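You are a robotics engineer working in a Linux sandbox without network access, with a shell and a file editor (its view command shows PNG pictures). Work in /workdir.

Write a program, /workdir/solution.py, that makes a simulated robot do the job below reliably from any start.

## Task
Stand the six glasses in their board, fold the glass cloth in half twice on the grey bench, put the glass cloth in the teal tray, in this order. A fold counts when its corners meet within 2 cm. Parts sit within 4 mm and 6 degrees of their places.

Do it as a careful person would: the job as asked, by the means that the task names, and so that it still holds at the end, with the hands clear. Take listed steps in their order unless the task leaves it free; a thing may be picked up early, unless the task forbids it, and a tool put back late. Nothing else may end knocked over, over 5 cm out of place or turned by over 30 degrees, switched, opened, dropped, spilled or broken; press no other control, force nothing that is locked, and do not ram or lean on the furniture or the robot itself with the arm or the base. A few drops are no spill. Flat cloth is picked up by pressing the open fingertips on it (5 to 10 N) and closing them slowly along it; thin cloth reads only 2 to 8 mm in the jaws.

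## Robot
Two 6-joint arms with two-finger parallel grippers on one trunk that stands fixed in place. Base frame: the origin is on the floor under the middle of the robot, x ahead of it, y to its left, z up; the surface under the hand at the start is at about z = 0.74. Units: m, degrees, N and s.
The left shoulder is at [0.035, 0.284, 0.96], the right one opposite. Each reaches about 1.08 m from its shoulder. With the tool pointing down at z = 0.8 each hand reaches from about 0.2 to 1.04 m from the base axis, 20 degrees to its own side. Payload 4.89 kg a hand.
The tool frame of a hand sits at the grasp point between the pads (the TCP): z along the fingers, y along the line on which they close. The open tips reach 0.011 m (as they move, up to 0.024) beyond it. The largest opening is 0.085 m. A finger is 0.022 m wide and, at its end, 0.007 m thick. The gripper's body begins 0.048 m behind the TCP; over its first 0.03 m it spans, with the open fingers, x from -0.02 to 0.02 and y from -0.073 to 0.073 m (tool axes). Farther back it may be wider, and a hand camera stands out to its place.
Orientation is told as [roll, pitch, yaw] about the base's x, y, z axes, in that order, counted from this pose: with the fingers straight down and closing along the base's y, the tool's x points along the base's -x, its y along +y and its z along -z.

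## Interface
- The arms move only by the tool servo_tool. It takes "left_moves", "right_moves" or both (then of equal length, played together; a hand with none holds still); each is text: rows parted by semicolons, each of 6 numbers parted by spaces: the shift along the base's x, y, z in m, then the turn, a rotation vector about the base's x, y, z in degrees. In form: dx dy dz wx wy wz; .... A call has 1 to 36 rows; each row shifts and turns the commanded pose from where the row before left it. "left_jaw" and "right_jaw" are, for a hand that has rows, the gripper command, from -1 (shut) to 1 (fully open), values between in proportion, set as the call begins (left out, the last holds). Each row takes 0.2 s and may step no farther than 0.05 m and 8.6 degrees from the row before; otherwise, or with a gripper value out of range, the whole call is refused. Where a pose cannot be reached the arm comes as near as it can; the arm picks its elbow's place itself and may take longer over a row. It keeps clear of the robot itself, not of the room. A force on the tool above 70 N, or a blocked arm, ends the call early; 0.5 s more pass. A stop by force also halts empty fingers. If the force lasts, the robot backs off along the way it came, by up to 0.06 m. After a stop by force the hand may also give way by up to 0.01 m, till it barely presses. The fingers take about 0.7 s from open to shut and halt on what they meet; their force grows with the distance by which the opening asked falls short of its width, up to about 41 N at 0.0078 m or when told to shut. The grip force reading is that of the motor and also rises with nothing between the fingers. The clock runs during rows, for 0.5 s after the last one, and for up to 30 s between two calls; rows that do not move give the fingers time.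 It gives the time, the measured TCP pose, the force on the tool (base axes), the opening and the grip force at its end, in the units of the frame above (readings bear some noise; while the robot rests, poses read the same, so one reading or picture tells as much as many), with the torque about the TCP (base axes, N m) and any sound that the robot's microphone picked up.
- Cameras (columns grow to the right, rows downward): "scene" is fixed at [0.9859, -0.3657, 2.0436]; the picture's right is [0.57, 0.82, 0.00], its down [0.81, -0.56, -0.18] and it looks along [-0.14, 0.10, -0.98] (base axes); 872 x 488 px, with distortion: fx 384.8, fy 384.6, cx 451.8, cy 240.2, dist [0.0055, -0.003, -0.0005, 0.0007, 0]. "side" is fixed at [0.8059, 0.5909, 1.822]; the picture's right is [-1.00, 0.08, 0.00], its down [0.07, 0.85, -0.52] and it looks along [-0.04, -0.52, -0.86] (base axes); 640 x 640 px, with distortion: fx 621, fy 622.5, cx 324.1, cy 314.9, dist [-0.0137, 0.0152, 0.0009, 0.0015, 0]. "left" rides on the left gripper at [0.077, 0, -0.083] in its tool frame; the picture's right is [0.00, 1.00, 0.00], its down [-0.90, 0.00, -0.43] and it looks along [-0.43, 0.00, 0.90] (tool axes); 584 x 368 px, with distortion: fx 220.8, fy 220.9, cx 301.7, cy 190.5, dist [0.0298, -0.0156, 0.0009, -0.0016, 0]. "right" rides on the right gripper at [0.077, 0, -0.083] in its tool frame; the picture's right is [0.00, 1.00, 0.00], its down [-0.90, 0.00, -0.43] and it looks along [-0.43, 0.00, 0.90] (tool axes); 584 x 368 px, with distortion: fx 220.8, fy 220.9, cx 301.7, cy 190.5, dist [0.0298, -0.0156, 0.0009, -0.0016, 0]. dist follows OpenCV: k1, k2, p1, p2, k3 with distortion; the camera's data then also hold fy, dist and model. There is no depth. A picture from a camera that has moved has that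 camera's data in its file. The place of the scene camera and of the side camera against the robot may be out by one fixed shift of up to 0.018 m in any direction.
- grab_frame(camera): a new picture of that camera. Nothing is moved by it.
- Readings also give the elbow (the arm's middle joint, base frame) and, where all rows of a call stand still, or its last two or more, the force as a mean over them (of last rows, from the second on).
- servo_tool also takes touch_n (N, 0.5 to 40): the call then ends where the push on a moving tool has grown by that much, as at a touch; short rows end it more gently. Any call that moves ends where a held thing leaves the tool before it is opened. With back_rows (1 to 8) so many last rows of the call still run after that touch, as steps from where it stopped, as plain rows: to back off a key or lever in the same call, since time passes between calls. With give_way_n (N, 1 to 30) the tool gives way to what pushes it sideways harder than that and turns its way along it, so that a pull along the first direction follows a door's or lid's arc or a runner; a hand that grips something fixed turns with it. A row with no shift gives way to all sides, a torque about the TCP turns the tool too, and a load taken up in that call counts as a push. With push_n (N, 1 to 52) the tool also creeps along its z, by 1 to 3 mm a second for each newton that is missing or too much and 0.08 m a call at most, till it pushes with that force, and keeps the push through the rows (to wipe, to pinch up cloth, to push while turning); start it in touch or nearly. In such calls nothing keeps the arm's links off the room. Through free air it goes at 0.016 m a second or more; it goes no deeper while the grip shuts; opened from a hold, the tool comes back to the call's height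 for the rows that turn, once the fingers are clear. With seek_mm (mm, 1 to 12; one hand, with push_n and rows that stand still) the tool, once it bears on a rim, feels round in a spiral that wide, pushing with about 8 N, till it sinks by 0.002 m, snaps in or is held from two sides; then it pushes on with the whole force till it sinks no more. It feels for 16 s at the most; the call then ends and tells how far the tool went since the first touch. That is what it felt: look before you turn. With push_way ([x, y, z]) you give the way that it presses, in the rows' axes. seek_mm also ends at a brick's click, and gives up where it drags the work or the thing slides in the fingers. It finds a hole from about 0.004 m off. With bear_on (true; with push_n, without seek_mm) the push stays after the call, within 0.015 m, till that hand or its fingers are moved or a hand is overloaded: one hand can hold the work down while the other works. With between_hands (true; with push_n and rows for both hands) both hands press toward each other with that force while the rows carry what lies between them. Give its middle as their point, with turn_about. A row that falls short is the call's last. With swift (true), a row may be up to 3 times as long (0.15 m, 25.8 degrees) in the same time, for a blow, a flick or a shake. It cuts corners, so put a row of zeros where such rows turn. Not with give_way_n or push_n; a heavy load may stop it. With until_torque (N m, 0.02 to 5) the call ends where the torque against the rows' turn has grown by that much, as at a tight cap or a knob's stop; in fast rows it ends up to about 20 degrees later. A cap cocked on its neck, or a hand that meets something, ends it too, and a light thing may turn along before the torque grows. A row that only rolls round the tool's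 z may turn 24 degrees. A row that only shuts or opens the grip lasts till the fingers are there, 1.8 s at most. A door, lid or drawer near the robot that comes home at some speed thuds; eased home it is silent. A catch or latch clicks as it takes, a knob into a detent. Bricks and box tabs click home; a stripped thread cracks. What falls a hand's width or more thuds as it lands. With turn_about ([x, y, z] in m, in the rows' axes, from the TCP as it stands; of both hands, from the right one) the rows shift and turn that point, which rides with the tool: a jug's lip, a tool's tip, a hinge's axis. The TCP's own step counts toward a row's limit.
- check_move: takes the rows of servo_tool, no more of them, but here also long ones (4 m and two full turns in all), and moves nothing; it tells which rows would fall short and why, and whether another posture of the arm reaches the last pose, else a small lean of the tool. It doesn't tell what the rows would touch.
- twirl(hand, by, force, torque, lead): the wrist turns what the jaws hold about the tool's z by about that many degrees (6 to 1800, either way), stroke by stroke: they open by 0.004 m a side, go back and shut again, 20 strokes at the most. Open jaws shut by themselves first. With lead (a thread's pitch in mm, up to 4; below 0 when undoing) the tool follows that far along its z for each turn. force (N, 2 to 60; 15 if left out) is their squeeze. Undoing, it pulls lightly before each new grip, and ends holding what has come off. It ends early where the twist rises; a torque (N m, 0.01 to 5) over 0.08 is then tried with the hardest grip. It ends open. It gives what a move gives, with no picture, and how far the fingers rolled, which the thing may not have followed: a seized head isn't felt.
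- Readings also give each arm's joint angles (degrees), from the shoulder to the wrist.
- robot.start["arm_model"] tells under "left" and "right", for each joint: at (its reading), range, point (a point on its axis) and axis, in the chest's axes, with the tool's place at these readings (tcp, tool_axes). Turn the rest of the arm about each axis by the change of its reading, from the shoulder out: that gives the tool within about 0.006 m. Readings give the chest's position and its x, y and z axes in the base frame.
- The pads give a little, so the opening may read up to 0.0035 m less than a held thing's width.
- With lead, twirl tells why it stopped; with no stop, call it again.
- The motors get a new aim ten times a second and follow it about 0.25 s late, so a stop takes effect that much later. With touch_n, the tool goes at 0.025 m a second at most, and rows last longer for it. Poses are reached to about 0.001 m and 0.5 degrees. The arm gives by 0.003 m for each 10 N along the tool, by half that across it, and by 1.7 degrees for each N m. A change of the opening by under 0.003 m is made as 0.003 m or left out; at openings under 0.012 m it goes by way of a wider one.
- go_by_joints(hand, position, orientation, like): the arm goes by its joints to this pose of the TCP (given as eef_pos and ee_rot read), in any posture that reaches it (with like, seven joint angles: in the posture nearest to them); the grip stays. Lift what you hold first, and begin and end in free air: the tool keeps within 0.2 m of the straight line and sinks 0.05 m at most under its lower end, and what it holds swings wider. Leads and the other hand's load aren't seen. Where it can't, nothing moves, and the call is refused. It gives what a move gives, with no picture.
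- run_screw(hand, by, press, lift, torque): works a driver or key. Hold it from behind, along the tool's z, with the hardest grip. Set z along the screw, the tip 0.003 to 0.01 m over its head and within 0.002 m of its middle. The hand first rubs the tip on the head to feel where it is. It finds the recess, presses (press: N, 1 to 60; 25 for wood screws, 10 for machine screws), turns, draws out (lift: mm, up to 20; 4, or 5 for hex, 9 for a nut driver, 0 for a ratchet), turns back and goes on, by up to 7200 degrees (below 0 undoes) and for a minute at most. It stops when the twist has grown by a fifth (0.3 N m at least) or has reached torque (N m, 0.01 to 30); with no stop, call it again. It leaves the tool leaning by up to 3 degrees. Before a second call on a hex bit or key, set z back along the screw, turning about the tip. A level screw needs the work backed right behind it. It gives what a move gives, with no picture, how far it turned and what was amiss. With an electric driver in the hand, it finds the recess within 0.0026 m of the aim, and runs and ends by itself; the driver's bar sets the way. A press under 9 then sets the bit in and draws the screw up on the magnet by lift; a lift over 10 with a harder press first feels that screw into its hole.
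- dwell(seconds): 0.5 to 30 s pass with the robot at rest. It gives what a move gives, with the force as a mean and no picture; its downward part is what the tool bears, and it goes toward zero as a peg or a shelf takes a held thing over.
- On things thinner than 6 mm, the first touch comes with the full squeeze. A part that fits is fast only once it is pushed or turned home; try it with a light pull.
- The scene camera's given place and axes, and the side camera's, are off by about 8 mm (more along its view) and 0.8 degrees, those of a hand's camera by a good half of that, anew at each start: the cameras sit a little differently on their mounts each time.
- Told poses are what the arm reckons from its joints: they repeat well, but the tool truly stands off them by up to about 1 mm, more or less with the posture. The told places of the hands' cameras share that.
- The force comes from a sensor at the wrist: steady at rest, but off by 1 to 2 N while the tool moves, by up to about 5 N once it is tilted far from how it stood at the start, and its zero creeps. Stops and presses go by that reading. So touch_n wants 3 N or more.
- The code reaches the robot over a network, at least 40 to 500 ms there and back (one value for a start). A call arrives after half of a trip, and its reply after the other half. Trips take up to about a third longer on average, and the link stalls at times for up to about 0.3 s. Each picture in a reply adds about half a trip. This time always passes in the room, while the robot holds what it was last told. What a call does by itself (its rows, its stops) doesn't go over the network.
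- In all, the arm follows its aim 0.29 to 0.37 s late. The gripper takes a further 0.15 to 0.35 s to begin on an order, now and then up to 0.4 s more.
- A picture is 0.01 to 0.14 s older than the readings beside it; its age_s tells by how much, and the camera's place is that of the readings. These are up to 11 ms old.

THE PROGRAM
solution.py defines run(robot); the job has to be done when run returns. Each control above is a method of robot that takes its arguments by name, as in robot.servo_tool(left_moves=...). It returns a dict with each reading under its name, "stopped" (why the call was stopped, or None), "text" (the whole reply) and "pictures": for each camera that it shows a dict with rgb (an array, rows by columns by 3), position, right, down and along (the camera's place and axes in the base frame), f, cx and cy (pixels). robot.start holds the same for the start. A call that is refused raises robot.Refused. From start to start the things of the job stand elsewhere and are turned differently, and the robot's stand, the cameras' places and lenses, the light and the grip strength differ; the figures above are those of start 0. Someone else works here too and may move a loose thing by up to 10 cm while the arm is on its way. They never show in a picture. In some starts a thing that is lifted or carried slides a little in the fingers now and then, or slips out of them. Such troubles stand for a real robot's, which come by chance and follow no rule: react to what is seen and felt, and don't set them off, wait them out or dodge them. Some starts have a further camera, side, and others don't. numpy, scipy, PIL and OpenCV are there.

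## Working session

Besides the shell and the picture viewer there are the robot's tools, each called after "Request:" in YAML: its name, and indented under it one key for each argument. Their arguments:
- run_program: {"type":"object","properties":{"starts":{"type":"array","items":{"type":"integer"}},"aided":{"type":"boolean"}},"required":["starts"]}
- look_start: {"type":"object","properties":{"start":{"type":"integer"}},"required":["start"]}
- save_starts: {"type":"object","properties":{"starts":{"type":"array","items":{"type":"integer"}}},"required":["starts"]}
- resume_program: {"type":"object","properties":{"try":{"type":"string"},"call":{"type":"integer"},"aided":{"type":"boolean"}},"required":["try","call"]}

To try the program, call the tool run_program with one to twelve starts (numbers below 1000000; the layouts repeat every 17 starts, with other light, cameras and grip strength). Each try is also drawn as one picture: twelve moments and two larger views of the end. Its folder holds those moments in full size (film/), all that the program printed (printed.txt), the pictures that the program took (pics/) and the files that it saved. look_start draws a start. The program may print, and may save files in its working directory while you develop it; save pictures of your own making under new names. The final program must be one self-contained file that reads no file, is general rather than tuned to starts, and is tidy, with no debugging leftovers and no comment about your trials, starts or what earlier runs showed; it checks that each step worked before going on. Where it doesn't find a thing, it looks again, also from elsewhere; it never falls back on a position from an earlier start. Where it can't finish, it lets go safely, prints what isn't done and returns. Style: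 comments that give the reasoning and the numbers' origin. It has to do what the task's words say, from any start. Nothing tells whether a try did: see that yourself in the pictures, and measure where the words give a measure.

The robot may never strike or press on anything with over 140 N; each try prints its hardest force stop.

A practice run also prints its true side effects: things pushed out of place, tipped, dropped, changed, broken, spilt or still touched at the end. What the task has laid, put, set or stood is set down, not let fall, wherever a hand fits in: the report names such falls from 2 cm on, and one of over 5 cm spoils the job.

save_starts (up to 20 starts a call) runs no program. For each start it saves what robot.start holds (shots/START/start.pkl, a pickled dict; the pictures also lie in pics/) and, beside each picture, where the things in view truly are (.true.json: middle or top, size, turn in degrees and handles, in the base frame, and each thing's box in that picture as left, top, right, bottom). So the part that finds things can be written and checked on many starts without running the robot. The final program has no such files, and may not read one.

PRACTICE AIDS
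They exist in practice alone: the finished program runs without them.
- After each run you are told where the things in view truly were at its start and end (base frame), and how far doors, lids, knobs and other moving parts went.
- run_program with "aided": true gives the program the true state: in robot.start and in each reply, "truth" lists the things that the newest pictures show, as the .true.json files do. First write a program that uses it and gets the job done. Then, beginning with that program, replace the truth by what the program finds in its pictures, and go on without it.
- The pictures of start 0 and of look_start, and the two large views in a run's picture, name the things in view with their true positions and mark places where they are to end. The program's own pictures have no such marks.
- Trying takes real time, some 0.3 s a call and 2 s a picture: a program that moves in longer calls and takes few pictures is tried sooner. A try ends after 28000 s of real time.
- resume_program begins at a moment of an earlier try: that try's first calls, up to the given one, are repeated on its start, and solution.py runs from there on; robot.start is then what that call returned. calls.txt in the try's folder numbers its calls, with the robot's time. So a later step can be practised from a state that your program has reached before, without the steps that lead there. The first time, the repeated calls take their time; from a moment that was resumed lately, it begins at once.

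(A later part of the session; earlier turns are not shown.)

```bash
cd /workdir; cat src/60_cloth.py
```

```text
# ---------------------------------------------------------------- the cloth

# Openings for a pinch: the wider, the more layers it takes, but also the likelier it makes a double pleat.
PINCH, STRIP_PINCH = 0.035, 0.045
THINNEST = 0.0012       # shut on nothing the fingers read under 1 mm, on one doubled layer 1.5 mm and more
PRESS = dict(push_n=8, push_way=[0, 0, -1])     # the task asks for 5 to 10 N
FINGERTIPS = (0.0, 0.0, tip_reach(0.0))
DIAGONAL = math.hypot(LONG, SHORT)
LOW = 0.008             # the fingertips' height for laying cloth down


class Cloth:
    """Spreads the cloth, folds it twice and lays it in the tray.

    Cloth that is lowered onto the bench tucks its end under, and its layers slide on each other. So it is
    hung before the bench's near edge and drawn on over that edge, which leaves it flat and its layers even.
    Each step begins with a look and is chosen by the shape that lies there, so a mishap only costs steps.
    """

    def __init__(self, arms, eyes, bench):
        self.arms, self.eyes, self.bench = arms, eyes, bench
        self.holding = []
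        self.laid_at = self.sheet = None

    # ------------------------------------------------------------ the steps

    def fold_and_put_away(self):
        """Works till the cloth, folded twice on the bench, lies in the tray."""
        for _ in range(8):
            try:
                self.fold_along(self.spread())
                if not self.find().oversize(LONG, SHORT / 2):
                    raise Mishap("the first fold is askew")
                crease = self.fold_across(self.sheet)
                if not self.find().oversize(LONG / 2, SHORT / 2):
                    raise Mishap("the second fold is askew")
                self.dev_close()  # DEV
                self.lay_in_tray(crease)
                if not self.find().oversize(LONG / 2, SHORT / 2):
                    raise Mishap("the folds have shifted")
                self.dev_close()  # DEV
                return
            except Mishap as mishap:
                print("!mishap", mishap)  # DEV
                self.set_down()
        raise Trouble("the cloth could not be folded")

    def spread(self):
        """Works till the cloth lies open; gives the ends of its long middle line."""
        for _ in range(5):
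            sheet = self.find()
            if line := sheet.middle_line():
                return line
            if not (edge := sheet.long_edge()):
                self.fold_on_diagonal(sheet)
                sheet = self.find()
                edge = sheet.top_flap()
            if edge:
                self.spread_by(sheet, edge)
        raise Mishap("the cloth does not lie open")

    def fold_on_diagonal(self, sheet):
        """Hangs the cloth by a corner; its lowest point is then the opposite one. Lays it down by these two.

        What looks like a corner of a heap is often a fold. The lowest point is a corner all the same, so if
        the cloth hangs too short it is put down and taken by that point.
        """
        tips = [tip for _, tip in sheet.corners()]
        for _ in range(4):
            backward = self.take_first(sheet, tips)
            tail, tip, length = self.draw_tail(backward)
            # Hung by a corner, 0.22 m up, the cloth trails 0.36 to 0.38 m behind the hand.
            if length > 0.345:
                break
            self.drop_tail(tip)
            sheet = self.find()
            tips = [corner for _, corner in sorted(sheet.corners(), key=lambda c: c[0] + 1000 * norm(c[1] - tip))]
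        else:
            raise Mishap("no corner of the cloth was found")
        spot, inward = tail.hold_at(tip)
        self.pinch({"left": (spot, nearest_turn(bearing(inward), -60.0))}, tail)
        # Across the weave the cloth gives by a few hundredths; the holds are 3 cm inside the corners.
        span = self.hang_taut({"left": -90.0, "right": wrap(90 + backward)}, DIAGONAL - 0.065, DIAGONAL + 0.005)
        self.draw_on(span, 0.21, 0.05, 0.1)

    def take_first(self, sheet, tips):
        """Pinches the first tip that the right hand can, or else anywhere; gives the hand's yaw against the cloth."""
        inner = sheet.grid.xy[sheet.inside > 0.02][::200]
        for spot, inward in itertools.chain(map(sheet.hold_at, tips), ((spot, heading(0)) for spot in inner)):
            yaw = wrap(bearing(inward), 180.0)
            if self.pinch_pose("right", spot, yaw) is not None:
                print("  corner", spot, "%.0f" % yaw)  # DEV
                self.arms.park(["left"])
                self.pinch({"right": (spot, yaw)}, sheet)
                return yaw - bearing(inward)
        raise Mishap("the cloth cannot be reached")

    def draw_tail(self, backward):
        """Hangs the cloth from the right hand and trails it over the bench; gives it, its tip and how far that is."""
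        arms, edge = self.arms, self.bench.edge
        # Drawn aslant toward the tray, the tail keeps off the glasses and the arms keep off each other.
        end = np.array([edge + 0.41, rectangle(self.bench.tray, TRAY)[:, 1].max() + 0.01])
        start = np.array([edge - 0.05, end[1] + 0.27])
        yaw = wrap(bearing(start - end) + backward)
        above = [self.tips("right", xy, DIAGONAL + 0.01, yaw) for xy in (self.sheet.middle, start)]
        self.carry({"right": [raised(arms.aim["right"], 0.08), *above, self.tips("right", start, 0.22, yaw)]}, 0.2)
        self.carry({"right": self.tips("right", end, 0.22, yaw)}, 0.16)
        self.dev("tail")  # DEV
        expected = end + 0.3 * unit(start - end)
        tail = Sheet(self.bench, [self.eyes.look_at("left", at(expected, TOP), 0.35, 0.0)], expected)
        tip = tail.outline[np.argmax(np.linalg.norm(tail.outline - end, axis=1))]
        print("  tail", tip, "%.0f length %.3f" % (tail.angle_at(tip, 0.05), norm(tip - end)))  # DEV
        return tail, tip, norm(tip - end)

    def drop_tail(self, tip):
        """Puts the held end down where there is room, as far from the tip as it can without dragging that."""
        arms, grid = self.arms, self.bench.grid
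        held = self.fingertips("right")[:2]
        score = np.minimum(self.room(), 0.06) - 0.3 * np.linalg.norm(grid.xy - held, axis=2)
        spot = grid.peak(score * (np.linalg.norm(grid.xy - tip, axis=2) < norm(held - tip) + 0.06) + 1.0 * (self.room() > 0.04))
        arms.park(["left"])
        self.carry({"right": [self.tips("right", spot, height, arms.aim["right"][5]) for height in (0.12, 0.02)]}, 0.18)
        self.let_go(0.0)
        self.laid_at = (spot + tip) / 2, (abs(spot - tip)[0] + 0.08, 0.3)

    def spread_by(self, sheet, edge):
        """Hangs the cloth by the corners of a long edge and lays it down open."""
        self.pinch_pair([sheet.hold_at(tip, 0.022)[0] for tip in edge], sheet)
        span = self.hang_taut({"left": -90.0, "right": 90.0}, LONG - 0.09, LONG - 0.01)
        self.draw_on(span, 0.25, 0.05, LONG / 2)

    def fold_along(self, line):
        """Lifts the open cloth by its long middle line, so that its halves hang together, and lays it down."""
        self.dev("line", line=line)  # DEV
        self.pinch_pair(line, self.sheet, on_line=True)
        span = norm(self.fingertips("left") - self.fingertips("right"))
        self.carry({h: raised(self.arms.aim[h], SHORT / 2 + 0.02) for h in HANDS}, 0.15)
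        self.dev("hung")  # DEV
        self.draw_on(span + 0.002, SHORT / 2 - 0.02, 0.06, LONG / 2, roll=30.0)

    def fold_across(self, sheet):
        """Lifts the strip by its middle, turns it square to the bench's edge and lays it down.

        The ridge that the fingers held is left standing; it gives the pose in which they let go of it.
        """
        arms = self.arms
        arms.park(["left"])
        self.dev("centre", centre=sheet.centre())  # DEV
        self.pinch({"right": (sheet.centre(), bearing(sheet.deep))}, sheet, STRIP_PINCH, 0.003, on_line=True)
        self.carry({"right": raised(arms.aim["right"], LONG / 2 + 0.02)}, 0.15)
        self.dev("hung")  # DEV
        return self.draw_on(0.0, LONG / 2 - 0.02, 0.05, SHORT / 4, between=self.bench.tray[1] + np.array([0.44, 0.49]))["right"]

    def lay_in_tray(self, crease):
        """Takes the packet by its ridge again and trails it over the tray's rim, which keeps the layers even."""
        arms, tray = self.arms, self.bench.tray
        arms.travel({"right": shifted(crease, (0.006, 0.0), 0.04)}, {"right": 0.04})
        self.check_unmoved(self.sheet, [self.eyes.look("right")])
        arms.go({"right": shifted(crease, (0.006, 0.0))}, speed=0.06, wait=1)
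        self.dev("round", "right")  # DEV
        arms.grip({"right": 0.0}, wait=5)
        self.holding = ["right"]
        print("  retaken %.1f mm" % (1000 * arms.width("right")))  # DEV
        self.dev("retaken", "right")  # DEV
        way = heading(nearest_turn(tray[2], -90.0, 180.0))
        start, end = self.fingertips("right")[:2], tray[:2] + 0.1 * way
        turn = tray[:2] - (TRAY[0] / 2 + 0.07) * way
        behind, poses = start - (0.1, 0.0), []
        for point in np.vstack([np.linspace(start, turn, 12), np.linspace(turn, end, 17)[1:]]):
            # The hand turns as the packet does, which follows it like a trailer.
            lead = unit(point - behind)
            behind = point - 0.1 * lead
            height = min(0.07, 0.04 + norm(point - start), LOW + TRAY_FLOOR - TOP + 0.45 * norm(point - end))
            poses.append(self.tips("right", point, height, bearing(lead) + 90))
        self.carry({"right": poses[:15]}, 0.12, 2)  # DEV
        self.dev("at rim")  # DEV
        poses = poses[15:]  # DEV
        self.carry({"right": poses}, 0.12, 2)
        self.dev("laid")  # DEV
        self.let_go(0.012 * way)
        self.laid_at = tray[:2], (TRAY[1] - 0.03, TRAY[0])

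    # ------------------------------------------------------------ seeing

    def find(self):
        """Looks at the cloth from straight above where it was laid, or else wherever it is."""
        arms, bench = self.arms, self.bench
        for farther in (0.0, 0.0, 0.06, 0.12):
            if self.laid_at is None:
                patch = largest_patch(bench.cloth_map(bench.overview(HANDS), bench.grid, TOP + 0.01)[0] > 0.5)
                if patch.sum() * bench.grid.cell ** 2 < 0.004:
                    continue
                cells = bench.grid.xy[patch]
                self.laid_at = (cells.min(0) + cells.max(0)) / 2, np.ptp(cells, axis=0)
            (middle, size), self.laid_at = self.laid_at, None
            # Between the picture's top and the fingers a camera sees about as deep as it is high.
            distance, wide = max(0.28, size[0] + 0.08) + farther, size[1] > 0.3
            if wide:
                # Each hand looks at the end that it will take, so that the errors of its arm cancel.
                arms.travel({h: self.eyes.viewpoint(h, at(middle + [0.0, 0.16 * SIDE[h]], TOP), distance, 0.0)
                             for h in HANDS}, {h: OPEN for h in HANDS})
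                views = [self.eyes.look(h) for h in HANDS]
            else:
                arms.park(["left"])
                views = [self.eyes.look_at("right", at(middle, TOP), distance, 0.0)]
            try:
                self.sheet = Sheet(bench, views, middle, 0.003 if wide else 0.007)
            except Mishap:
                continue
            self.dev("found" if self.sheet.whole else "partly")  # DEV
            if self.sheet.whole:
                return self.sheet
        raise Trouble("the cloth was not found on the bench")

    def check_unmoved(self, sheet, views):
        """A last look from just over the pinch: the cloth has to lie where the sheet has it."""
        likeness, seen = self.bench.cloth_map(views, sheet.grid, sheet.z)
        gone = np.sum(seen & (sheet.inside > 0.012) & (likeness < 0.3)) * sheet.grid.cell ** 2
        come = seen & (sheet.inside < -0.012) & (likeness > 0.7)  # DEV
        if gone > 0 or come.sum() > 200: print("  moved? gone %.1f come %.1f cm2" % (gone * 1e4, come.sum() * 0.0225))  # DEV
        if gone > 0.0008:
            raise Mishap("the cloth has moved")

    def room(self):
        """The distance from each cell of the bench to its edge, the board or the tray."""
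        bench = self.bench
        return bench.grid.depth(bench.top() & ~bench.grid.fill(rectangle(bench.board, BOARD))
                                & ~bench.grid.fill(rectangle(bench.tray, TRAY)))

    def lane(self, span, hang, margin, half_width, between=(-0.2, 0.25)):
        """Where the hands are to end, span apart, so that what trails lies a margin inside the bench's edge.

        half_width is that of the trailing end. Where the board or the tray is in the way, one hand may go
        farther than the other, or the margin is given up. It gives the ends by hand.
        """
        bench, grid = self.bench, self.bench.grid
        # The fingers' links have to keep off the glasses, so the board counts as 12 mm larger.
        things = grid.fill(rectangle(bench.board, np.array(BOARD) + 0.024)) | grid.fill(rectangle(bench.tray, TRAY))
        on_the_way = np.minimum.accumulate(grid.depth(~things), axis=0)
        y, depth, slant = np.meshgrid(np.arange(*between, 0.01), hang + margin + np.arange(-0.15, 0.04, 0.003),
                                      np.radians(np.arange(-15, 16, 5)), indexing="ij")
        middle, along = np.stack([bench.edge + depth, y], -1), np.stack([np.sin(slant), np.cos(slant)], -1)

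        def room_at(marks):
            return grid.read(on_the_way, middle[..., None, :] + np.array(marks)[:, None] * along[..., None, :]).min(-1)

        # The cloth's leading edge may come close to things; a hand needs 3 cm.
        room = np.minimum(room_at(np.linspace(-1, 1, 15) * max(span / 2, half_width)) - 0.003, room_at([-span / 2, span / 2]) - 0.03)
        inside = depth - hang - half_width * np.abs(np.sin(slant))
        score = (np.minimum(5 * room, 0.3 * np.minimum(room, 0.05)) - np.abs(inside - margin)
                 - 0.08 * np.abs(slant) - 0.05 * np.abs(y + 0.03))
        best = np.unravel_index(np.argmax(score), score.shape)
        print("  lane y %.3f inside %.3f room %.3f slant %.0f" % (y[best], inside[best], room[best], math.degrees(slant[best])))  # DEV
        return {h: middle[best] + SIDE[h] * span / 2 * along[best] for h in HANDS}

    def is_clear(self, p, opening):
        """True if the hand keeps off the glasses, and its fingertips on the bench or on the tray's floor."""
        bench, grid = self.bench, self.bench.grid
        tips = p[:3] + np.array([(0.0, side * (opening / 2 + 0.004), tip_reach(opening)) for side in (-1, 1)]) @ axes(p).T
        in_tray = grid.depth(grid.fill(rectangle(bench.tray, TRAY))) - 0.008
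        glasses = at(holes_of(bench.board), SEAT + GLASS_HEIGHT)
        return (max(grid.read(room, tips).min() for room in (self.room(), in_tray)) > 0.012
                and clearance(p, hand_points(opening), glasses) > 0.006)

    # ------------------------------------------------------------ handling

    def tips(self, hand, xy, height, yaw, lean=(0.0, 0.0)):
        """The pose with the shut fingertips so high over a point of the bench."""
        p = self.arms.linkage[hand].eased(at(xy, TOP + height), FINGERTIPS, yaw, lean)
        if p is None:
            raise Mishap("the %s hand does not reach %s" % (hand, np.round(xy, 2)))
        return p

    def pinch_pose(self, hand, spot, yaw, opening=PINCH):
        """The pose just over a pinch, pitched if need be but with both fingertips level; or None."""
        linkage = self.arms.linkage[hand]
        for pitch in (0, -8, 8, -16, 16, -24, 24):
            z = TOP + 0.004 + 0.011 * abs(math.sin(math.radians(pitch)))
            p = placed(at(spot, z), (0, 0, tip_reach(opening)), yaw, pitch * heading(yaw))
            if linkage.reaches(p) and linkage.reaches(raised(p, 0.08)) and self.is_clear(p, opening):
                return p
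        return None

    def pinch(self, spots, sheet, opening=PINCH, least=THINNEST, on_line=False):
        """Presses the open fingertips on the cloth and shuts them till they hold at least so much.

        spots maps a hand to a place and a yaw. With on_line, the pinch is set on the nearest red line, and
        has to draw in as much from one side as from the other.
        """
        arms = self.arms
        poses = {h: self.pinch_pose(h, *spot, opening) for h, spot in spots.items()}
        if any(p is None for p in poses.values()):
            raise Mishap("there is no room to pinch the cloth")
        arms.travel({h: raised(p, 0.04) for h, p in poses.items()}, {h: opening for h in poses})
        views = {h: self.eyes.look(h) for h in poses}
        self.check_unmoved(sheet, list(views.values()))
        for turn in range(4):
            if on_line:
                for h, p in poses.items():
                    shift = red_line(views[h] if turn == 0 else self.eyes.look(h), p, 0.0, 0.024)
                    poses[h] = shifted(p, shift * across(heading(p[5])))
                    print("  %s aim %.1f" % (h, 1000 * shift), end="")  # DEV
            self.dev_before(poses)  # DEV
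            self.press(poses, opening)
            self.dev_after(poses, opening, on_line)  # DEV
            self.holding += [h for h in poses if arms.width(h) > least and not (on_line and self.lopsided(h, opening))]
            poses = {h: p for h, p in poses.items() if h not in self.holding}
            if not poses:
                return
            # Opened while they press, the fingertips lay back what they had drawn in.
            arms.grip({h: opening + 0.006 for h in poses}, wait=3, **PRESS)
            arms.go({h: raised(p, 0.04) for h, p in poses.items()}, speed=0.1, wait=1)
            opening += 0.004
        raise Mishap("the pinch missed")

    def press(self, poses, opening):
        arms = self.arms
        arms.go({h: raised(p, 0.008) for h, p in poses.items()}, speed=0.1, opening={h: opening for h in poses}, wait=1)
        arms.go(poses, ramp=0, touch_n=6)
        for _ in range(3):
            arms.go({h: arms.aim[h] for h in poses}, wait=4, **PRESS)
            if min(arms.force(h)[2] for h in poses) > 5.6:
                break
        arms.grip({h: 0.0 for h in poses}, wait=1, **PRESS)

    def lopsided(self, hand, opening):
        """True if the red lines next to a pinch are not equally far from it; by that much the corners would miss."""
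        view, p = self.eyes.look(hand), self.arms.measured(hand)
        lines = [red_line(view, p, side * (CHECK - opening / 2), 0.018) for side in (-1, 1)]
        print("  %s lines %.1f %.1f" % (hand, *(1000 * np.array(lines))))  # DEV
        return abs(sum(lines)) > 0.007

    def pinch_pair(self, spots, sheet, on_line=False):
        """Pinches two places with the jaws shutting across the line between them, the cameras outward."""
        right, left = sorted(spots, key=lambda spot: spot[1])
        self.pinch({"left": (left, bearing(right - left)), "right": (right, bearing(left - right))}, sheet, on_line=on_line)

    def holds(self, hand):
        return self.arms.width(hand) > THINNEST

    def carry(self, ways, speed, ramp=3):
        stopped = self.arms.go(ways, speed=speed, ramp=ramp, wait=2)
        if stopped or not all(self.holds(h) for h in self.holding):
            raise Mishap(stopped or "the cloth slipped from the fingers")

    def fingertips(self, hand):
        p = self.arms.aim[hand]
        return p[:3] + axes(p) @ FINGERTIPS

    def hang_taut(self, yaws, least, most):
        """Lifts the cloth clear with both hands and parts them till it pulls; gives how far apart they are."""
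        arms = self.arms
        span = min(norm(self.fingertips("left") - self.fingertips("right")), most - 0.04)

        def apart(span):
            return {h: self.tips(h, (self.bench.edge + 0.12, SIDE[h] * span / 2 - 0.02), 0.33, yaws[h]) for h in HANDS}

        def pull():
            return (arms.force("right")[1] - arms.force("left")[1]) / 2

        self.carry({h: [raised(arms.aim[h], 0.06), p] for h, p in apart(span - 0.015).items()}, 0.18)
        slack = pull()
        while span < most + 0.008:
            self.carry(apart(span), 0.1, 0)
            print("  span %.3f pull %.1f" % (span, pull() - slack))  # DEV
            if pull() - slack > 1.5:
                break
            span += 0.008
        self.dev("taut")  # DEV
        if not least < span < most:
            raise Mishap("the hands do not hold the corners that they should")
        return span - 0.002 * (pull() - slack)

    def draw_on(self, span, hang, margin, half_width, roll=0.0, **limits):
        """Hangs what the hands hold before the bench, draws it on, and lets go; gives the poses in which they do.

        hang is how far it trails. Rolled forward, the fingers leave the ridge lying the way it was drawn.
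        """
        arms, edge = self.arms, self.bench.edge
        ends = self.lane(span, hang, margin, half_width, **limits)
        yaws = {h: 90.0 * np.sign(arms.aim[h][5]) if span else 90.0 for h in self.holding}
        middle = (ends["left"] + ends["right"]) / 2

        def pose_at(hand, xy, height):
            # A rolled hand's lower finger needs more room.
            return self.tips(hand, xy, height + 0.00015 * roll, yaws[hand], (-roll, 0.0))

        height = min(self.fingertips(h)[2] for h in yaws) - TOP
        for height in (height, 0.025):
            self.carry({h: pose_at(h, (edge - 0.045, middle[1] + SIDE[h] * span / 2), height) for h in yaws}, 0.15)
        last = {h: pose_at(h, ends[h], LOW) for h in yaws}
        self.carry(last, 0.12, 2)
        self.dev("drawn")  # DEV
        self.let_go(np.array([0.01, 0.0]) if span else 0.0)
        self.laid_at = middle - (hang / 2 - 0.01, 0.0), (hang + 0.04, max(span, 2 * half_width))
        return last

    def let_go(self, forward):
        """Opens a little and withdraws; a step forward first tips the pinched ridge over the way it was drawn."""
        arms = self.arms
        hands, self.holding = self.holding, []
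        arms.grip({h: 0.024 for h in hands}, wait=2)
        ways = {}
        for h in hands:
            p = shifted(arms.aim[h], forward + np.zeros(2), 0.004)
            clear = p[:3] + axes(p) @ FINGERTIPS - 0.05 * axes(p)[:, 2]
            ways[h] = [p, self.tips(h, clear, clear[2] - TOP, p[5], p[3:5]), self.tips(h, clear, 0.12, p[5])]
        arms.go(ways, speed=0.1, wait=1)
        arms.resync(hands)

    def set_down(self):
        """After a mishap: piles what is still held on a free place, with the held corners laid out to the sides."""
        arms, edge = self.arms, self.bench.edge
        self.holding = [h for h in self.holding if self.holds(h)]
        self.laid_at = None
        if self.holding:
            arms.park([h for h in HANDS if h not in self.holding])
            ends = self.lane(0.38, 0.1, 0.06, 0.2)
            middle = (ends["left"] + ends["right"]) / 2
            ways = {}
            for h in self.holding:
                yaw, aside = 90.0 * np.sign(arms.aim[h][5]), (0.0, 0.08 * SIDE[h] * (len(self.holding) == 2))
                ways[h] = [self.tips(h, self.fingertips(h)[:2], 0.5, arms.aim[h][5]), self.tips(h, middle + aside, 0.5, yaw),
                           self.tips(h, middle + aside, 0.18, yaw), self.tips(h, ends[h], LOW, yaw)]
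            arms.go(ways, speed=0.18, ramp=3)
            self.let_go(0.0)
```

```bash
cd /workdir; cat src/20_cam.py src/30_bench.py
```

```text
# ---------------------------------------------------------------- the cameras

class View:
    """One picture of a hand's camera, with the camera's place and the picture's colours.

    Colours are told as tints, logarithms of ratios of the channels against those of the bench's grey.
    Shade does not change them: wood reads yellow above 0.6, the cloth about 0.12, a glass about -0.15,
    and the tray reads red far below 0.
    """

    def __init__(self, hand, picture, tool, opening):
        self.hand, self.tool, self.opening = hand, tool, opening
        self.rgb = cv2.GaussianBlur(np.asarray(picture["rgb"])[..., :3].astype(np.float32), (0, 0), 0.6)
        self.focal = np.array([picture["f"], picture.get("fy", picture["f"])], float)
        self.centre = np.array([picture["cx"], picture["cy"]], float)
        self.dist = np.array(picture.get("dist", np.zeros(5)), float)
        self.told_place = np.array(picture["position"], float)
        told = np.stack([picture["right"], picture["down"], picture["along"]], 1)
        self.told_axes = Rotation.from_matrix(told).as_matrix()
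        self.set_mount(np.zeros(6))

    def set_mount(self, mount):
        """Corrects the told place by a shift (m) and a turn (radians) in the camera's axes."""
        self.place = self.told_place + self.told_axes @ mount[:3]
        self.axes = self.told_axes @ Rotation.from_rotvec(mount[3:]).as_matrix()

    def develop(self, grey):
        """Works out the tints, and the pixels that tell something: not black, not the hand's own fingers."""
        balanced = self.rgb / grey
        log = np.log(balanced + 4.0)
        self.yellow = (log[..., 0] + log[..., 1]) / 2 - log[..., 2]
        self.red = log[..., 0] - log[..., 1]
        self.light = balanced.mean(2) / np.percentile(balanced.mean(2), 75)
        self.unhidden = np.ones(self.light.shape, bool)
        self.unhidden[int(0.89 * len(self.light)):] = False         # the palm fills the lowest tenth
        self.clear = self.unhidden & (cv2.GaussianBlur(self.light, (0, 0), 1.0) > 0.2)
        for box in finger_boxes(self.opening):
            self.hide(self.tool[:3] + np.array(list(itertools.product(*box))) @ axes(self.tool).T)

    def hide(self, vertices, margin=4):
        """Takes the pixels of a convex body, and a margin round it, out of those that count."""
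        body = np.zeros(self.light.shape, np.uint8)
        cv2.fillConvexPoly(body, cv2.convexHull(self.project(vertices).astype(np.int32)), 1)
        self.unhidden &= cv2.dilate(body, np.ones((2 * margin + 1,) * 2, np.uint8)) == 0
        self.clear &= self.unhidden

    def project(self, points):
        """Pixels of points; those behind the camera or far outside its field go off the picture."""
        q = (np.asarray(points, float) - self.place) @ self.axes
        depth = np.maximum(q[..., 2], 1e-6)
        x, y = np.clip(q[..., 0] / depth, -9, 9), np.clip(q[..., 1] / depth, -9, 9)
        r2 = np.minimum(x * x + y * y, 3.0)             # the lens model holds to the picture's corners
        k1, k2, p1, p2, k3 = self.dist
        radial = 1 + r2 * (k1 + r2 * (k2 + r2 * k3))
        pixel = np.stack([x * radial + 2 * p1 * x * y + p2 * (r2 + 2 * x * x),
                          y * radial + p1 * (r2 + 2 * y * y) + 2 * p2 * x * y], -1) * self.focal + self.centre
        return np.where(q[..., 2:] > 1e-3, pixel, -1000.0)

    def shadow(self, points, z=TOP):
        """Where the lines of sight through points meet the level plane at height z."""
        ray = np.asarray(points, float) - self.place
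        return self.place[:2] + ray[..., :2] * (z - self.place[2]) / np.minimum(ray[..., 2:], -1e-3)

    @staticmethod
    def sample(image, pixels):
        """Values of an image at pixels; zero off the picture."""
        pixels = np.asarray(pixels, np.float32)
        flat = pixels.reshape(-1, 2)
        count = len(flat)
        flat = np.vstack([flat, np.zeros((1024 - count % 1024, 2), np.float32)]).reshape(-1, 1024, 2)
        got = cv2.remap(np.asarray(image, np.float32), flat, None, cv2.INTER_LINEAR)
        return got.reshape((-1,) + image.shape[2:])[:count].reshape(pixels.shape[:-1] + image.shape[2:])


class Grid:
    """Square cells on a level plane; a map on it has x down its rows and y along its columns."""

    def __init__(self, low, high, cell):
        self.low, self.cell = np.array(low, float), cell
        self.shape = tuple(np.ceil((np.array(high) - self.low) / cell).astype(int))
        self.xy = np.moveaxis(np.indices(self.shape), 0, -1) * cell + self.low

    def index(self, xy):
        return (np.asarray(xy)[..., :2] - self.low) / self.cell

    def read(self, image, xy, outside=0.0):
        where = np.moveaxis(self.index(xy), -1, 0)
        got = ndimage.map_coordinates(np.asarray(image, np.float32), where.reshape(2, -1), order=1, cval=outside)
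        return got.reshape(where.shape[1:])

    def peak(self, image):
        return self.xy[np.unravel_index(np.argmax(image), self.shape)]

    def fill(self, polygon):
        mask = np.zeros(self.shape, np.uint8)
        cv2.fillPoly(mask, [np.round(self.index(polygon)[:, ::-1] * 16).astype(np.int32)], 1, shift=4)
        return mask.astype(bool)

    def depth(self, mask):
        """The distance to a mask's border: above zero inside it, below zero outside."""
        if mask.all() or not mask.any():
            return np.where(mask, 1.0, -1.0)
        return (ndimage.distance_transform_edt(mask) - ndimage.distance_transform_edt(~mask)) * self.cell

    def mosaic(self, views, image_of, z, valid_of=lambda view: view.clear):
        """The mean of the views' images on the plane at height z, and the cells that any of them saw."""
        total, weight = np.zeros(self.shape), np.zeros(self.shape)
        points = at(self.xy, z)
        for view in views:
            pixels = view.project(points)
            # A view counts by the pixels that it spends on a cell.
            share = (view.sample(valid_of(view), pixels) > 0.99) / np.linalg.norm(points - view.place, axis=2) ** 3
            total += share * view.sample(image_of(view), pixels)
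            weight += share
        return total / np.maximum(weight, 1e-9), weight > 0


class Eyes:
    """Takes the pictures, and keeps each camera's mount and the colour that it gives the bench."""

    # The middle of what the fingers leave free lies 10 degrees from the tool's axis.
    SIGHT = np.array([-math.sin(math.radians(10)), 0.0, math.cos(math.radians(10))])

    def __init__(self, arms):
        self.arms = arms
        self.mount = {h: np.zeros(6) for h in HANDS}
        self.grey = {}

    def look(self, hand):
        picture = self.arms.robot.grab_frame(camera=hand)["pictures"][hand]
        view = View(hand, picture, self.arms.measured(hand), self.arms.width(hand))
        view.set_mount(self.mount[hand])
        if hand not in self.grey:
            # The bench fills most of what lies before the robot, so the median is its colour.
            pixels = view.project(at(Grid((0.6, -0.4), (1.05, 0.4), 0.005).xy, TOP))
            rgb = view.sample(view.rgb, pixels).reshape(-1, 3)
            rgb = rgb[rgb.mean(1) > 0.5 * np.percentile(rgb.mean(1), 90)]
            self.grey[hand] = np.median(rgb / rgb.mean(1, keepdims=True), axis=0).astype(np.float32)
        view.develop(self.grey[hand])
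        return view

    def viewpoint(self, hand, target, distance, yaw, slant=(0.0, 0.0)):
        """A pose that shows a point: from straight above, or aslant and from farther where the reach asks it."""
        for farther in np.arange(0.0, 0.5, 0.05):
            p = self.arms.linkage[hand].eased(target, CAMERA + (distance + farther) * self.SIGHT, yaw,
                                              np.asarray(slant) - 10 * heading(yaw), 36)
            if p is not None:
                return p
        return None

    def look_at(self, hand, target, distance, yaw=None, slant=(0.0, 0.0)):
        """Takes a camera over a point and looks; it keeps to the yaw, or its own, unless another shows it better."""
        wanted = self.arms.aim[hand][5] if yaw is None else yaw
        ideal = np.asarray(target) - distance * swing(slant).apply([0.0, 0.0, -1.0])
        poses = [self.viewpoint(hand, target, distance, wanted + turn, slant) for turn in range(-180, 181, 30)]
        poses = [p for p in poses if p is not None]
        if not poses:
            raise Trouble("the %s camera cannot be brought to look at %s" % (hand, np.round(target, 2)))
        per_degree = 0.0002 if yaw is None else 0.002
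        best = min(poses, key=lambda p: norm(p[:3] + axes(p) @ CAMERA - ideal) + per_degree * abs(p[5] - wanted))
        self.arms.travel({hand: best}, {hand: OPEN})
        return self.look(hand)


# ---------------------------------------------------------------- fitting a body's outline to pictures

def outline_of(view, vertices):
    """Points on the outline of a convex body in a view: each as a mix of the vertices, its pixel and its normal."""
    flat = view.shadow(vertices)
    hull = cv2.convexHull(flat.astype(np.float32), returnPoints=False)[:, 0]
    hull = np.append(hull, hull[0])
    lengths = np.concatenate([[0.0], np.cumsum(np.linalg.norm(np.diff(flat[hull], axis=0), axis=1))])
    every = 3.0 * norm(at(flat.mean(0), TOP) - view.place) / view.focal[0]      # about three pixels
    marks = np.interp(np.arange(every / 2, lengths[-1], every), lengths, np.arange(len(hull)))
    side, part = marks.astype(int), (marks % 1)[:, None]
    first, second = np.eye(len(vertices))[hull[side]], np.eye(len(vertices))[hull[side + 1]]
    mix = first * (1 - part) + second * part
    pixels = view.project(mix @ vertices)
    along = view.project((mix + 0.01 * (second - first)) @ vertices) - pixels
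    along /= np.maximum(np.linalg.norm(along, axis=1, keepdims=True), 1e-9)
    return mix, pixels, np.stack([-along[:, 1], along[:, 0]], 1)


def best_shift(views, vertices, tint_of, span):
    """Tries a body all over a square of the plane; gives how well its outline fits at best, and the shift."""
    shifts = at(Grid((-span, -span), (span + 0.001, span + 0.001), 0.004).xy.reshape(-1, 2), 0.0)
    total, count = np.zeros(len(shifts)), 10.0
    for view in views:
        mix, _, normals = outline_of(view, vertices)
        pixels = view.project(mix @ vertices + shifts[:, None])
        probes = np.stack([pixels - 2.5 * normals, pixels + 2.5 * normals])
        inner, outer = view.sample(cv2.GaussianBlur(tint_of(view), (0, 0), 1.2), probes)
        valid = view.sample(view.clear, probes).min(0) > 0.99
        total += np.sum(valid * np.clip((inner - outer) / 0.07, -1.0, 1.0), axis=1)
        count += valid.sum(1)
    best = np.argmax(total / count)
    return (total / count)[best], shifts[best]


def outline_steps(view, vertices, tint_of, reach):
    """Looks for the step in tint across the outline of a convex body, up to reach pixels to either side.

    tint_of(view) is higher on the body than round it. It gives, for the points of the outline that the view
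    shows: their mix of the vertices, their outward normals, the pixels of the strongest step, and its height.
    """
    mix, pixels, normals = outline_of(view, vertices)
    along = normals[:, ::-1] * [1, -1]
    offsets = np.arange(-reach - 3, reach + 3.01, 0.5)
    probes = (pixels[:, None, None] + offsets[:, None, None] * normals[:, None, None]
              + np.array([-1.5, 0.0, 1.5])[:, None] * along[:, None, None])
    valid = view.sample(view.clear, probes).min(2) > 0.99
    # The slope of a smoothed profile, scaled so that a sharp step gives its height.
    steps = -2.5 * math.sqrt(2 * math.pi) * ndimage.gaussian_filter1d(
        view.sample(tint_of(view), probes).mean(2), 2.5, axis=1, order=1, mode="nearest")
    valid = ndimage.minimum_filter1d(valid, 11, axis=1)
    best = np.argmax(np.where(valid, steps, -1.0)[:, 6:-6], axis=1) + 6
    rows = np.arange(len(best))
    before, here, after = (steps[rows, best + k] for k in (-1, 0, 1))
    fine = np.clip((after - before) / np.maximum(2 * (2 * here - before - after), 1e-9), -1, 1)
    shown = valid[:, len(offsets) // 2] & (np.abs(normals).sum(1) > 0.5)
    found = pixels + (offsets[best] + 0.5 * fine)[:, None] * normals
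    return mix[shown], normals[shown], found[shown], here[shown]


def fit_outline(views, body, guess, spread, tint_of, least_step, reaches):
    """Moves the numbers of body(numbers) -> vertices till its outline lies on the steps in all views.

    spread is how far each number may well be off its guess. It gives the numbers and the share of the
    visible outline that lies on a step; that share is 0 if little of the outline is in view.
    """
    guess, spread = np.asarray(guess, float), np.asarray(spread, float)
    change = np.zeros(len(guess))
    for reach in reaches:
        found = [outline_steps(view, body(guess + change * spread), tint_of, reach) for view in views]
        strong = np.concatenate([steps for _, _, _, steps in found]) > least_step

        def misses(change):
            vertices = body(guess + change * spread)
            return np.concatenate([np.sum((view.project(mix @ vertices) - pixels) * normals, axis=1)
                                   for view, (mix, normals, pixels, _) in zip(views, found)])

        if strong.sum() < 8:
            return guess, 0.0
        change = least_squares(lambda c: np.r_[misses(c)[strong], 0.5 * c], change, loss="cauchy",
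                               f_scale=max(0.6, reach / 4)).x
    return guess + change * spread, float(np.mean(strong & (np.abs(misses(change)) < 1.5)))


# ---------------------------------------------------------------- what is on the bench

def box_vertices(place, size):
    corners = rectangle(place, size)
    return np.vstack([at(corners, TOP), at(corners, TOP + size[2])])


def holes_of(place):
    along = heading(place[2])
    return [place[:2] + HOLE_PITCH * (i * along + j * across(along)) for i in (-1, 0, 1) for j in (-0.5, 0.5)]


def circle(radius):
    return radius * np.array([heading(a) for a in range(0, 360, 12)])


def wooden(view):
    return view.yellow


def teal(view):
    return -view.red


def glassy(view):
    return -view.yellow


def fit_board(views, guess, reaches=(16, 8, 4, 3)):
    return fit_outline(views, lambda p: box_vertices(p, BOARD), guess, (0.02, 0.02, 8.0), wooden, 0.2, reaches)


def glass_vertices(middle, lean=(0.0, 0.0), part=1.0):
    """A glass, or that part of it next to the rim, as a cone: by its middle and the way its mouth leans."""
    cone = np.vstack([at(circle(RIM_RADIUS), GLASS_HEIGHT / 2),
                      at(circle(RIM_RADIUS + part * (FOOT_RADIUS - RIM_RADIUS)), GLASS_HEIGHT * (0.5 - part))])
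    return middle + swing(-np.asarray(lean)).apply(cone)


def fit_rim(views, xy, foot=TOP, span=0.0):
    """A standing glass within span of xy, by its top quarter: lower down the wall mirrors the bench."""
    collar = glass_vertices((0.0, 0.0, foot + GLASS_HEIGHT / 2), part=0.25)
    xy = xy + best_shift(views, collar + at(xy, 0.0), glassy, span)[1][:2]
    return fit_outline(views, lambda p: collar + at(p, 0.0), xy, (0.02, 0.02), glassy, 0.03, (5, 3))


class Bench:
    """Where the bench's edges, the board and the tray are, and maps of what lies between them."""

    def __init__(self, arms, eyes):
        self.arms, self.eyes = arms, eyes
        self.grid = Grid((0.25, -0.85), (1.35, 0.8), 0.004)
        self.edge = self.left = self.board = self.tray = None

    def survey(self):
        """The first look round: finds the furniture, then how each camera truly sits on its mount."""
        views = []
        for aside in (0.28, 0.18, 0.38):
            views += self.overview(HANDS, aside)
            if self.find_edges(views) and self.find_board(views) and self.find_tray(views):
                break
        else:
            raise Trouble("the bench, the board and the tray were not all found")
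        self.arms.park(["left"])
        self.tray = self.calibrate("right", views, self.tray, TRAY, teal, 0.3)
        self.arms.park(["right"])
        self.board = self.calibrate("left", views, self.board, BOARD, wooden, 0.2)
        self.find_edges(views)

    def overview(self, hands, aside=0.28):
        """Pictures from 0.45 m up, each hand over its own half of the bench, near and far."""
        views = []
        for x in (0.57, 0.9):
            self.arms.travel({h: self.eyes.viewpoint(h, (x, aside * SIDE[h], TOP), 0.45, 0.0, (12.0, 0.0))
                              for h in hands}, {h: OPEN for h in hands})
            views += [self.eyes.look(h) for h in hands]
        return views

    def calibrate(self, hand, overviews, place, size, tint_of, distance):
        """Fits a camera's mount and a box's place together, to views of the box from all round."""
        views = [view for view in overviews if view.hand == hand]

        def body(numbers):
            self.eyes.mount[hand] = numbers[3:]
            for view in views:
                view.set_mount(numbers[3:])
            return box_vertices(numbers[:3], size)

        for _ in range(2):
            for farther, yaw in ((1.0, 80.0), (1.5, 10.0), (1.1, -40.0), (1.0, -110.0)):
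                views.append(self.eyes.look_at(hand, at(place, TOP + size[2]), distance * farther, yaw))
            # The description gives a hand's camera 4 to 5 mm and about half a degree of error.
            numbers, share = fit_outline(views, body, np.r_[place, np.zeros(6)],
                                         [0.02, 0.02, 8.0] + [0.004] * 3 + [0.008] * 3, tint_of, 0.2, (16, 8, 4, 3))
            print("calibrated", hand, numbers, share)  # DEV
            if share > 0.7:
                return numbers[:3]
            views = self.overview([hand])
            place = self.find_rectangle(views, tint_of, size)
            if place is None:
                break
        raise Trouble("the %s camera could not be calibrated" % hand)

    def find_edges(self, views):
        """The bench's near and left edges: where the dark floor ends. The robot stands square to it."""
        light, seen = self.grid.mosaic(views, lambda v: v.light, TOP, lambda v: v.unhidden)
        x, y = self.grid.xy[:, 0, 0], self.grid.xy[0, :, 1]
        seen = ndimage.minimum_filter(seen, 7)

        def strongest(axis, sign, ticks, strip):
            slope = np.where(seen, sign * ndimage.gaussian_filter(light, 1.0, order=(1 - axis, axis)), 0.0)
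            profile = np.median(np.compress(strip, slope, 1 - axis), 1 - axis) * (ticks > 0.3) * (ticks < 0.75)
            k = int(np.argmax(profile))
            if profile[k] < 0.015:
                return None
            # The light top bleeds into the dark floor by about 7 mm.
            return float(np.average(ticks[k - 2:k + 3], weights=np.maximum(profile[k - 2:k + 3], 0.0))) + 0.007 * sign

        self.edge = strongest(0, 1, x, np.abs(y) < 0.4) or self.edge
        if self.edge is not None:
            self.left = strongest(1, -1, y, (x > self.edge + 0.05) & (x < self.edge + 0.45)) or self.left
        return self.edge is not None and self.left is not None

    def top(self, margin=0.0, grid=None):
        """The cells of the bench top."""
        middle = (self.edge + BENCH[0] / 2, self.left - BENCH[1] / 2, 0.0)
        return (grid or self.grid).fill(rectangle(middle, np.array(BENCH) - 2 * margin))

    def find_rectangle(self, views, tint_of, size):
        """The place of a box that is strongly tinted and has none of that tint round it, or None."""
        evidence, seen = self.grid.mosaic(views, lambda v: np.clip(tint_of(v) / 0.1 - 3, -1, 1), TOP + size[2])
        evidence = np.where(self.top() & seen, evidence, -1.0)
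        stamp = Grid((-0.224, -0.224), (0.226, 0.226), self.grid.cell)
        best = (0.0, None)
        for angle in range(-90, 90, 3):
            inside = stamp.fill(rectangle((0, 0, angle), size))
            ring = stamp.fill(rectangle((0, 0, angle), np.array(size) + 0.05)) & ~inside
            score = cv2.filter2D(evidence, -1, (inside / inside.sum() - ring / ring.sum()) / 2)
            if score.max() > best[0]:
                best = (score.max(), np.r_[self.grid.peak(score), angle])
        print("rectangle %.2f" % best[0])  # DEV
        # 1 is a perfect match; bare bench gives 0, and the board with all its glasses 0.3 to 0.5.
        if best[0] < 0.15:
            return None
        return fit_outline(views, lambda p: box_vertices(p, size), best[1], (0.02, 0.02, 8.0), tint_of, 0.2, (8, 4))[0]

    def find_board(self, views):
        self.board = self.find_rectangle(views, wooden, BOARD)
        return self.board is not None

    def find_tray(self, views):
        self.tray = self.find_rectangle(views, teal, TRAY)
        return self.tray is not None

    def glass_spots(self, views):
        """Places on the bench that are bluer than what is round them, as a glass is; the clearest first."""
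        def bluish(view):
            return np.clip(-view.yellow, -0.01, 0.1) * (ndimage.minimum_filter(view.red, 7) > -0.25)

        # The tray and the wall behind it are bluish too, so the search ends there.
        tint = self.grid.mosaic(views, bluish, TOP + 0.04)[0] * self.top(-0.01) * (self.grid.xy[..., 1] > self.tray[1])
        score = ndimage.gaussian_filter(tint, 2.5) - ndimage.gaussian_filter(tint, 8.0)
        spots = []
        # From straight above a glass scores only about 0.02; bare bench stays under 0.007.
        while score.max() > 0.009 and len(spots) < 12:
            spots.append(self.grid.peak(score))
            score[np.linalg.norm(self.grid.xy - spots[-1], axis=2) < 0.045] = 0.0
        return spots

    def cloth_map(self, views, grid, z):
        """How much each cell looks like cloth (0 to 1), and which cells were seen."""
        def creamy(view):
            # Where the picture is burnt out the tint is lost; nothing but the cloth is that light.
            return np.maximum(np.clip(view.yellow / 0.115, 0.0, 1.0), (view.rgb.max(2) > 248) & (view.light > 1.2))

        likeness, seen = grid.mosaic(views, creamy, z)
        beside_board = ~grid.fill(rectangle(self.board, np.array(BOARD) + 0.03))
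        # Cloth may hang a little over the bench's edge; all else that is seen there is dim.
        on_top = self.top(0.002, grid)
        overhanging = self.top(-0.04, grid) & (grid.mosaic(views, lambda view: view.light, z)[0] > 0.7)
        return likeness * (on_top | overhanging) * beside_board, seen | ~on_top


def largest_patch(mask):
    labels, count = ndimage.label(mask)
    if not count:
        return mask
    return ndimage.binary_fill_holes(labels == 1 + np.argmax(np.bincount(labels.ravel())[1:]))
```

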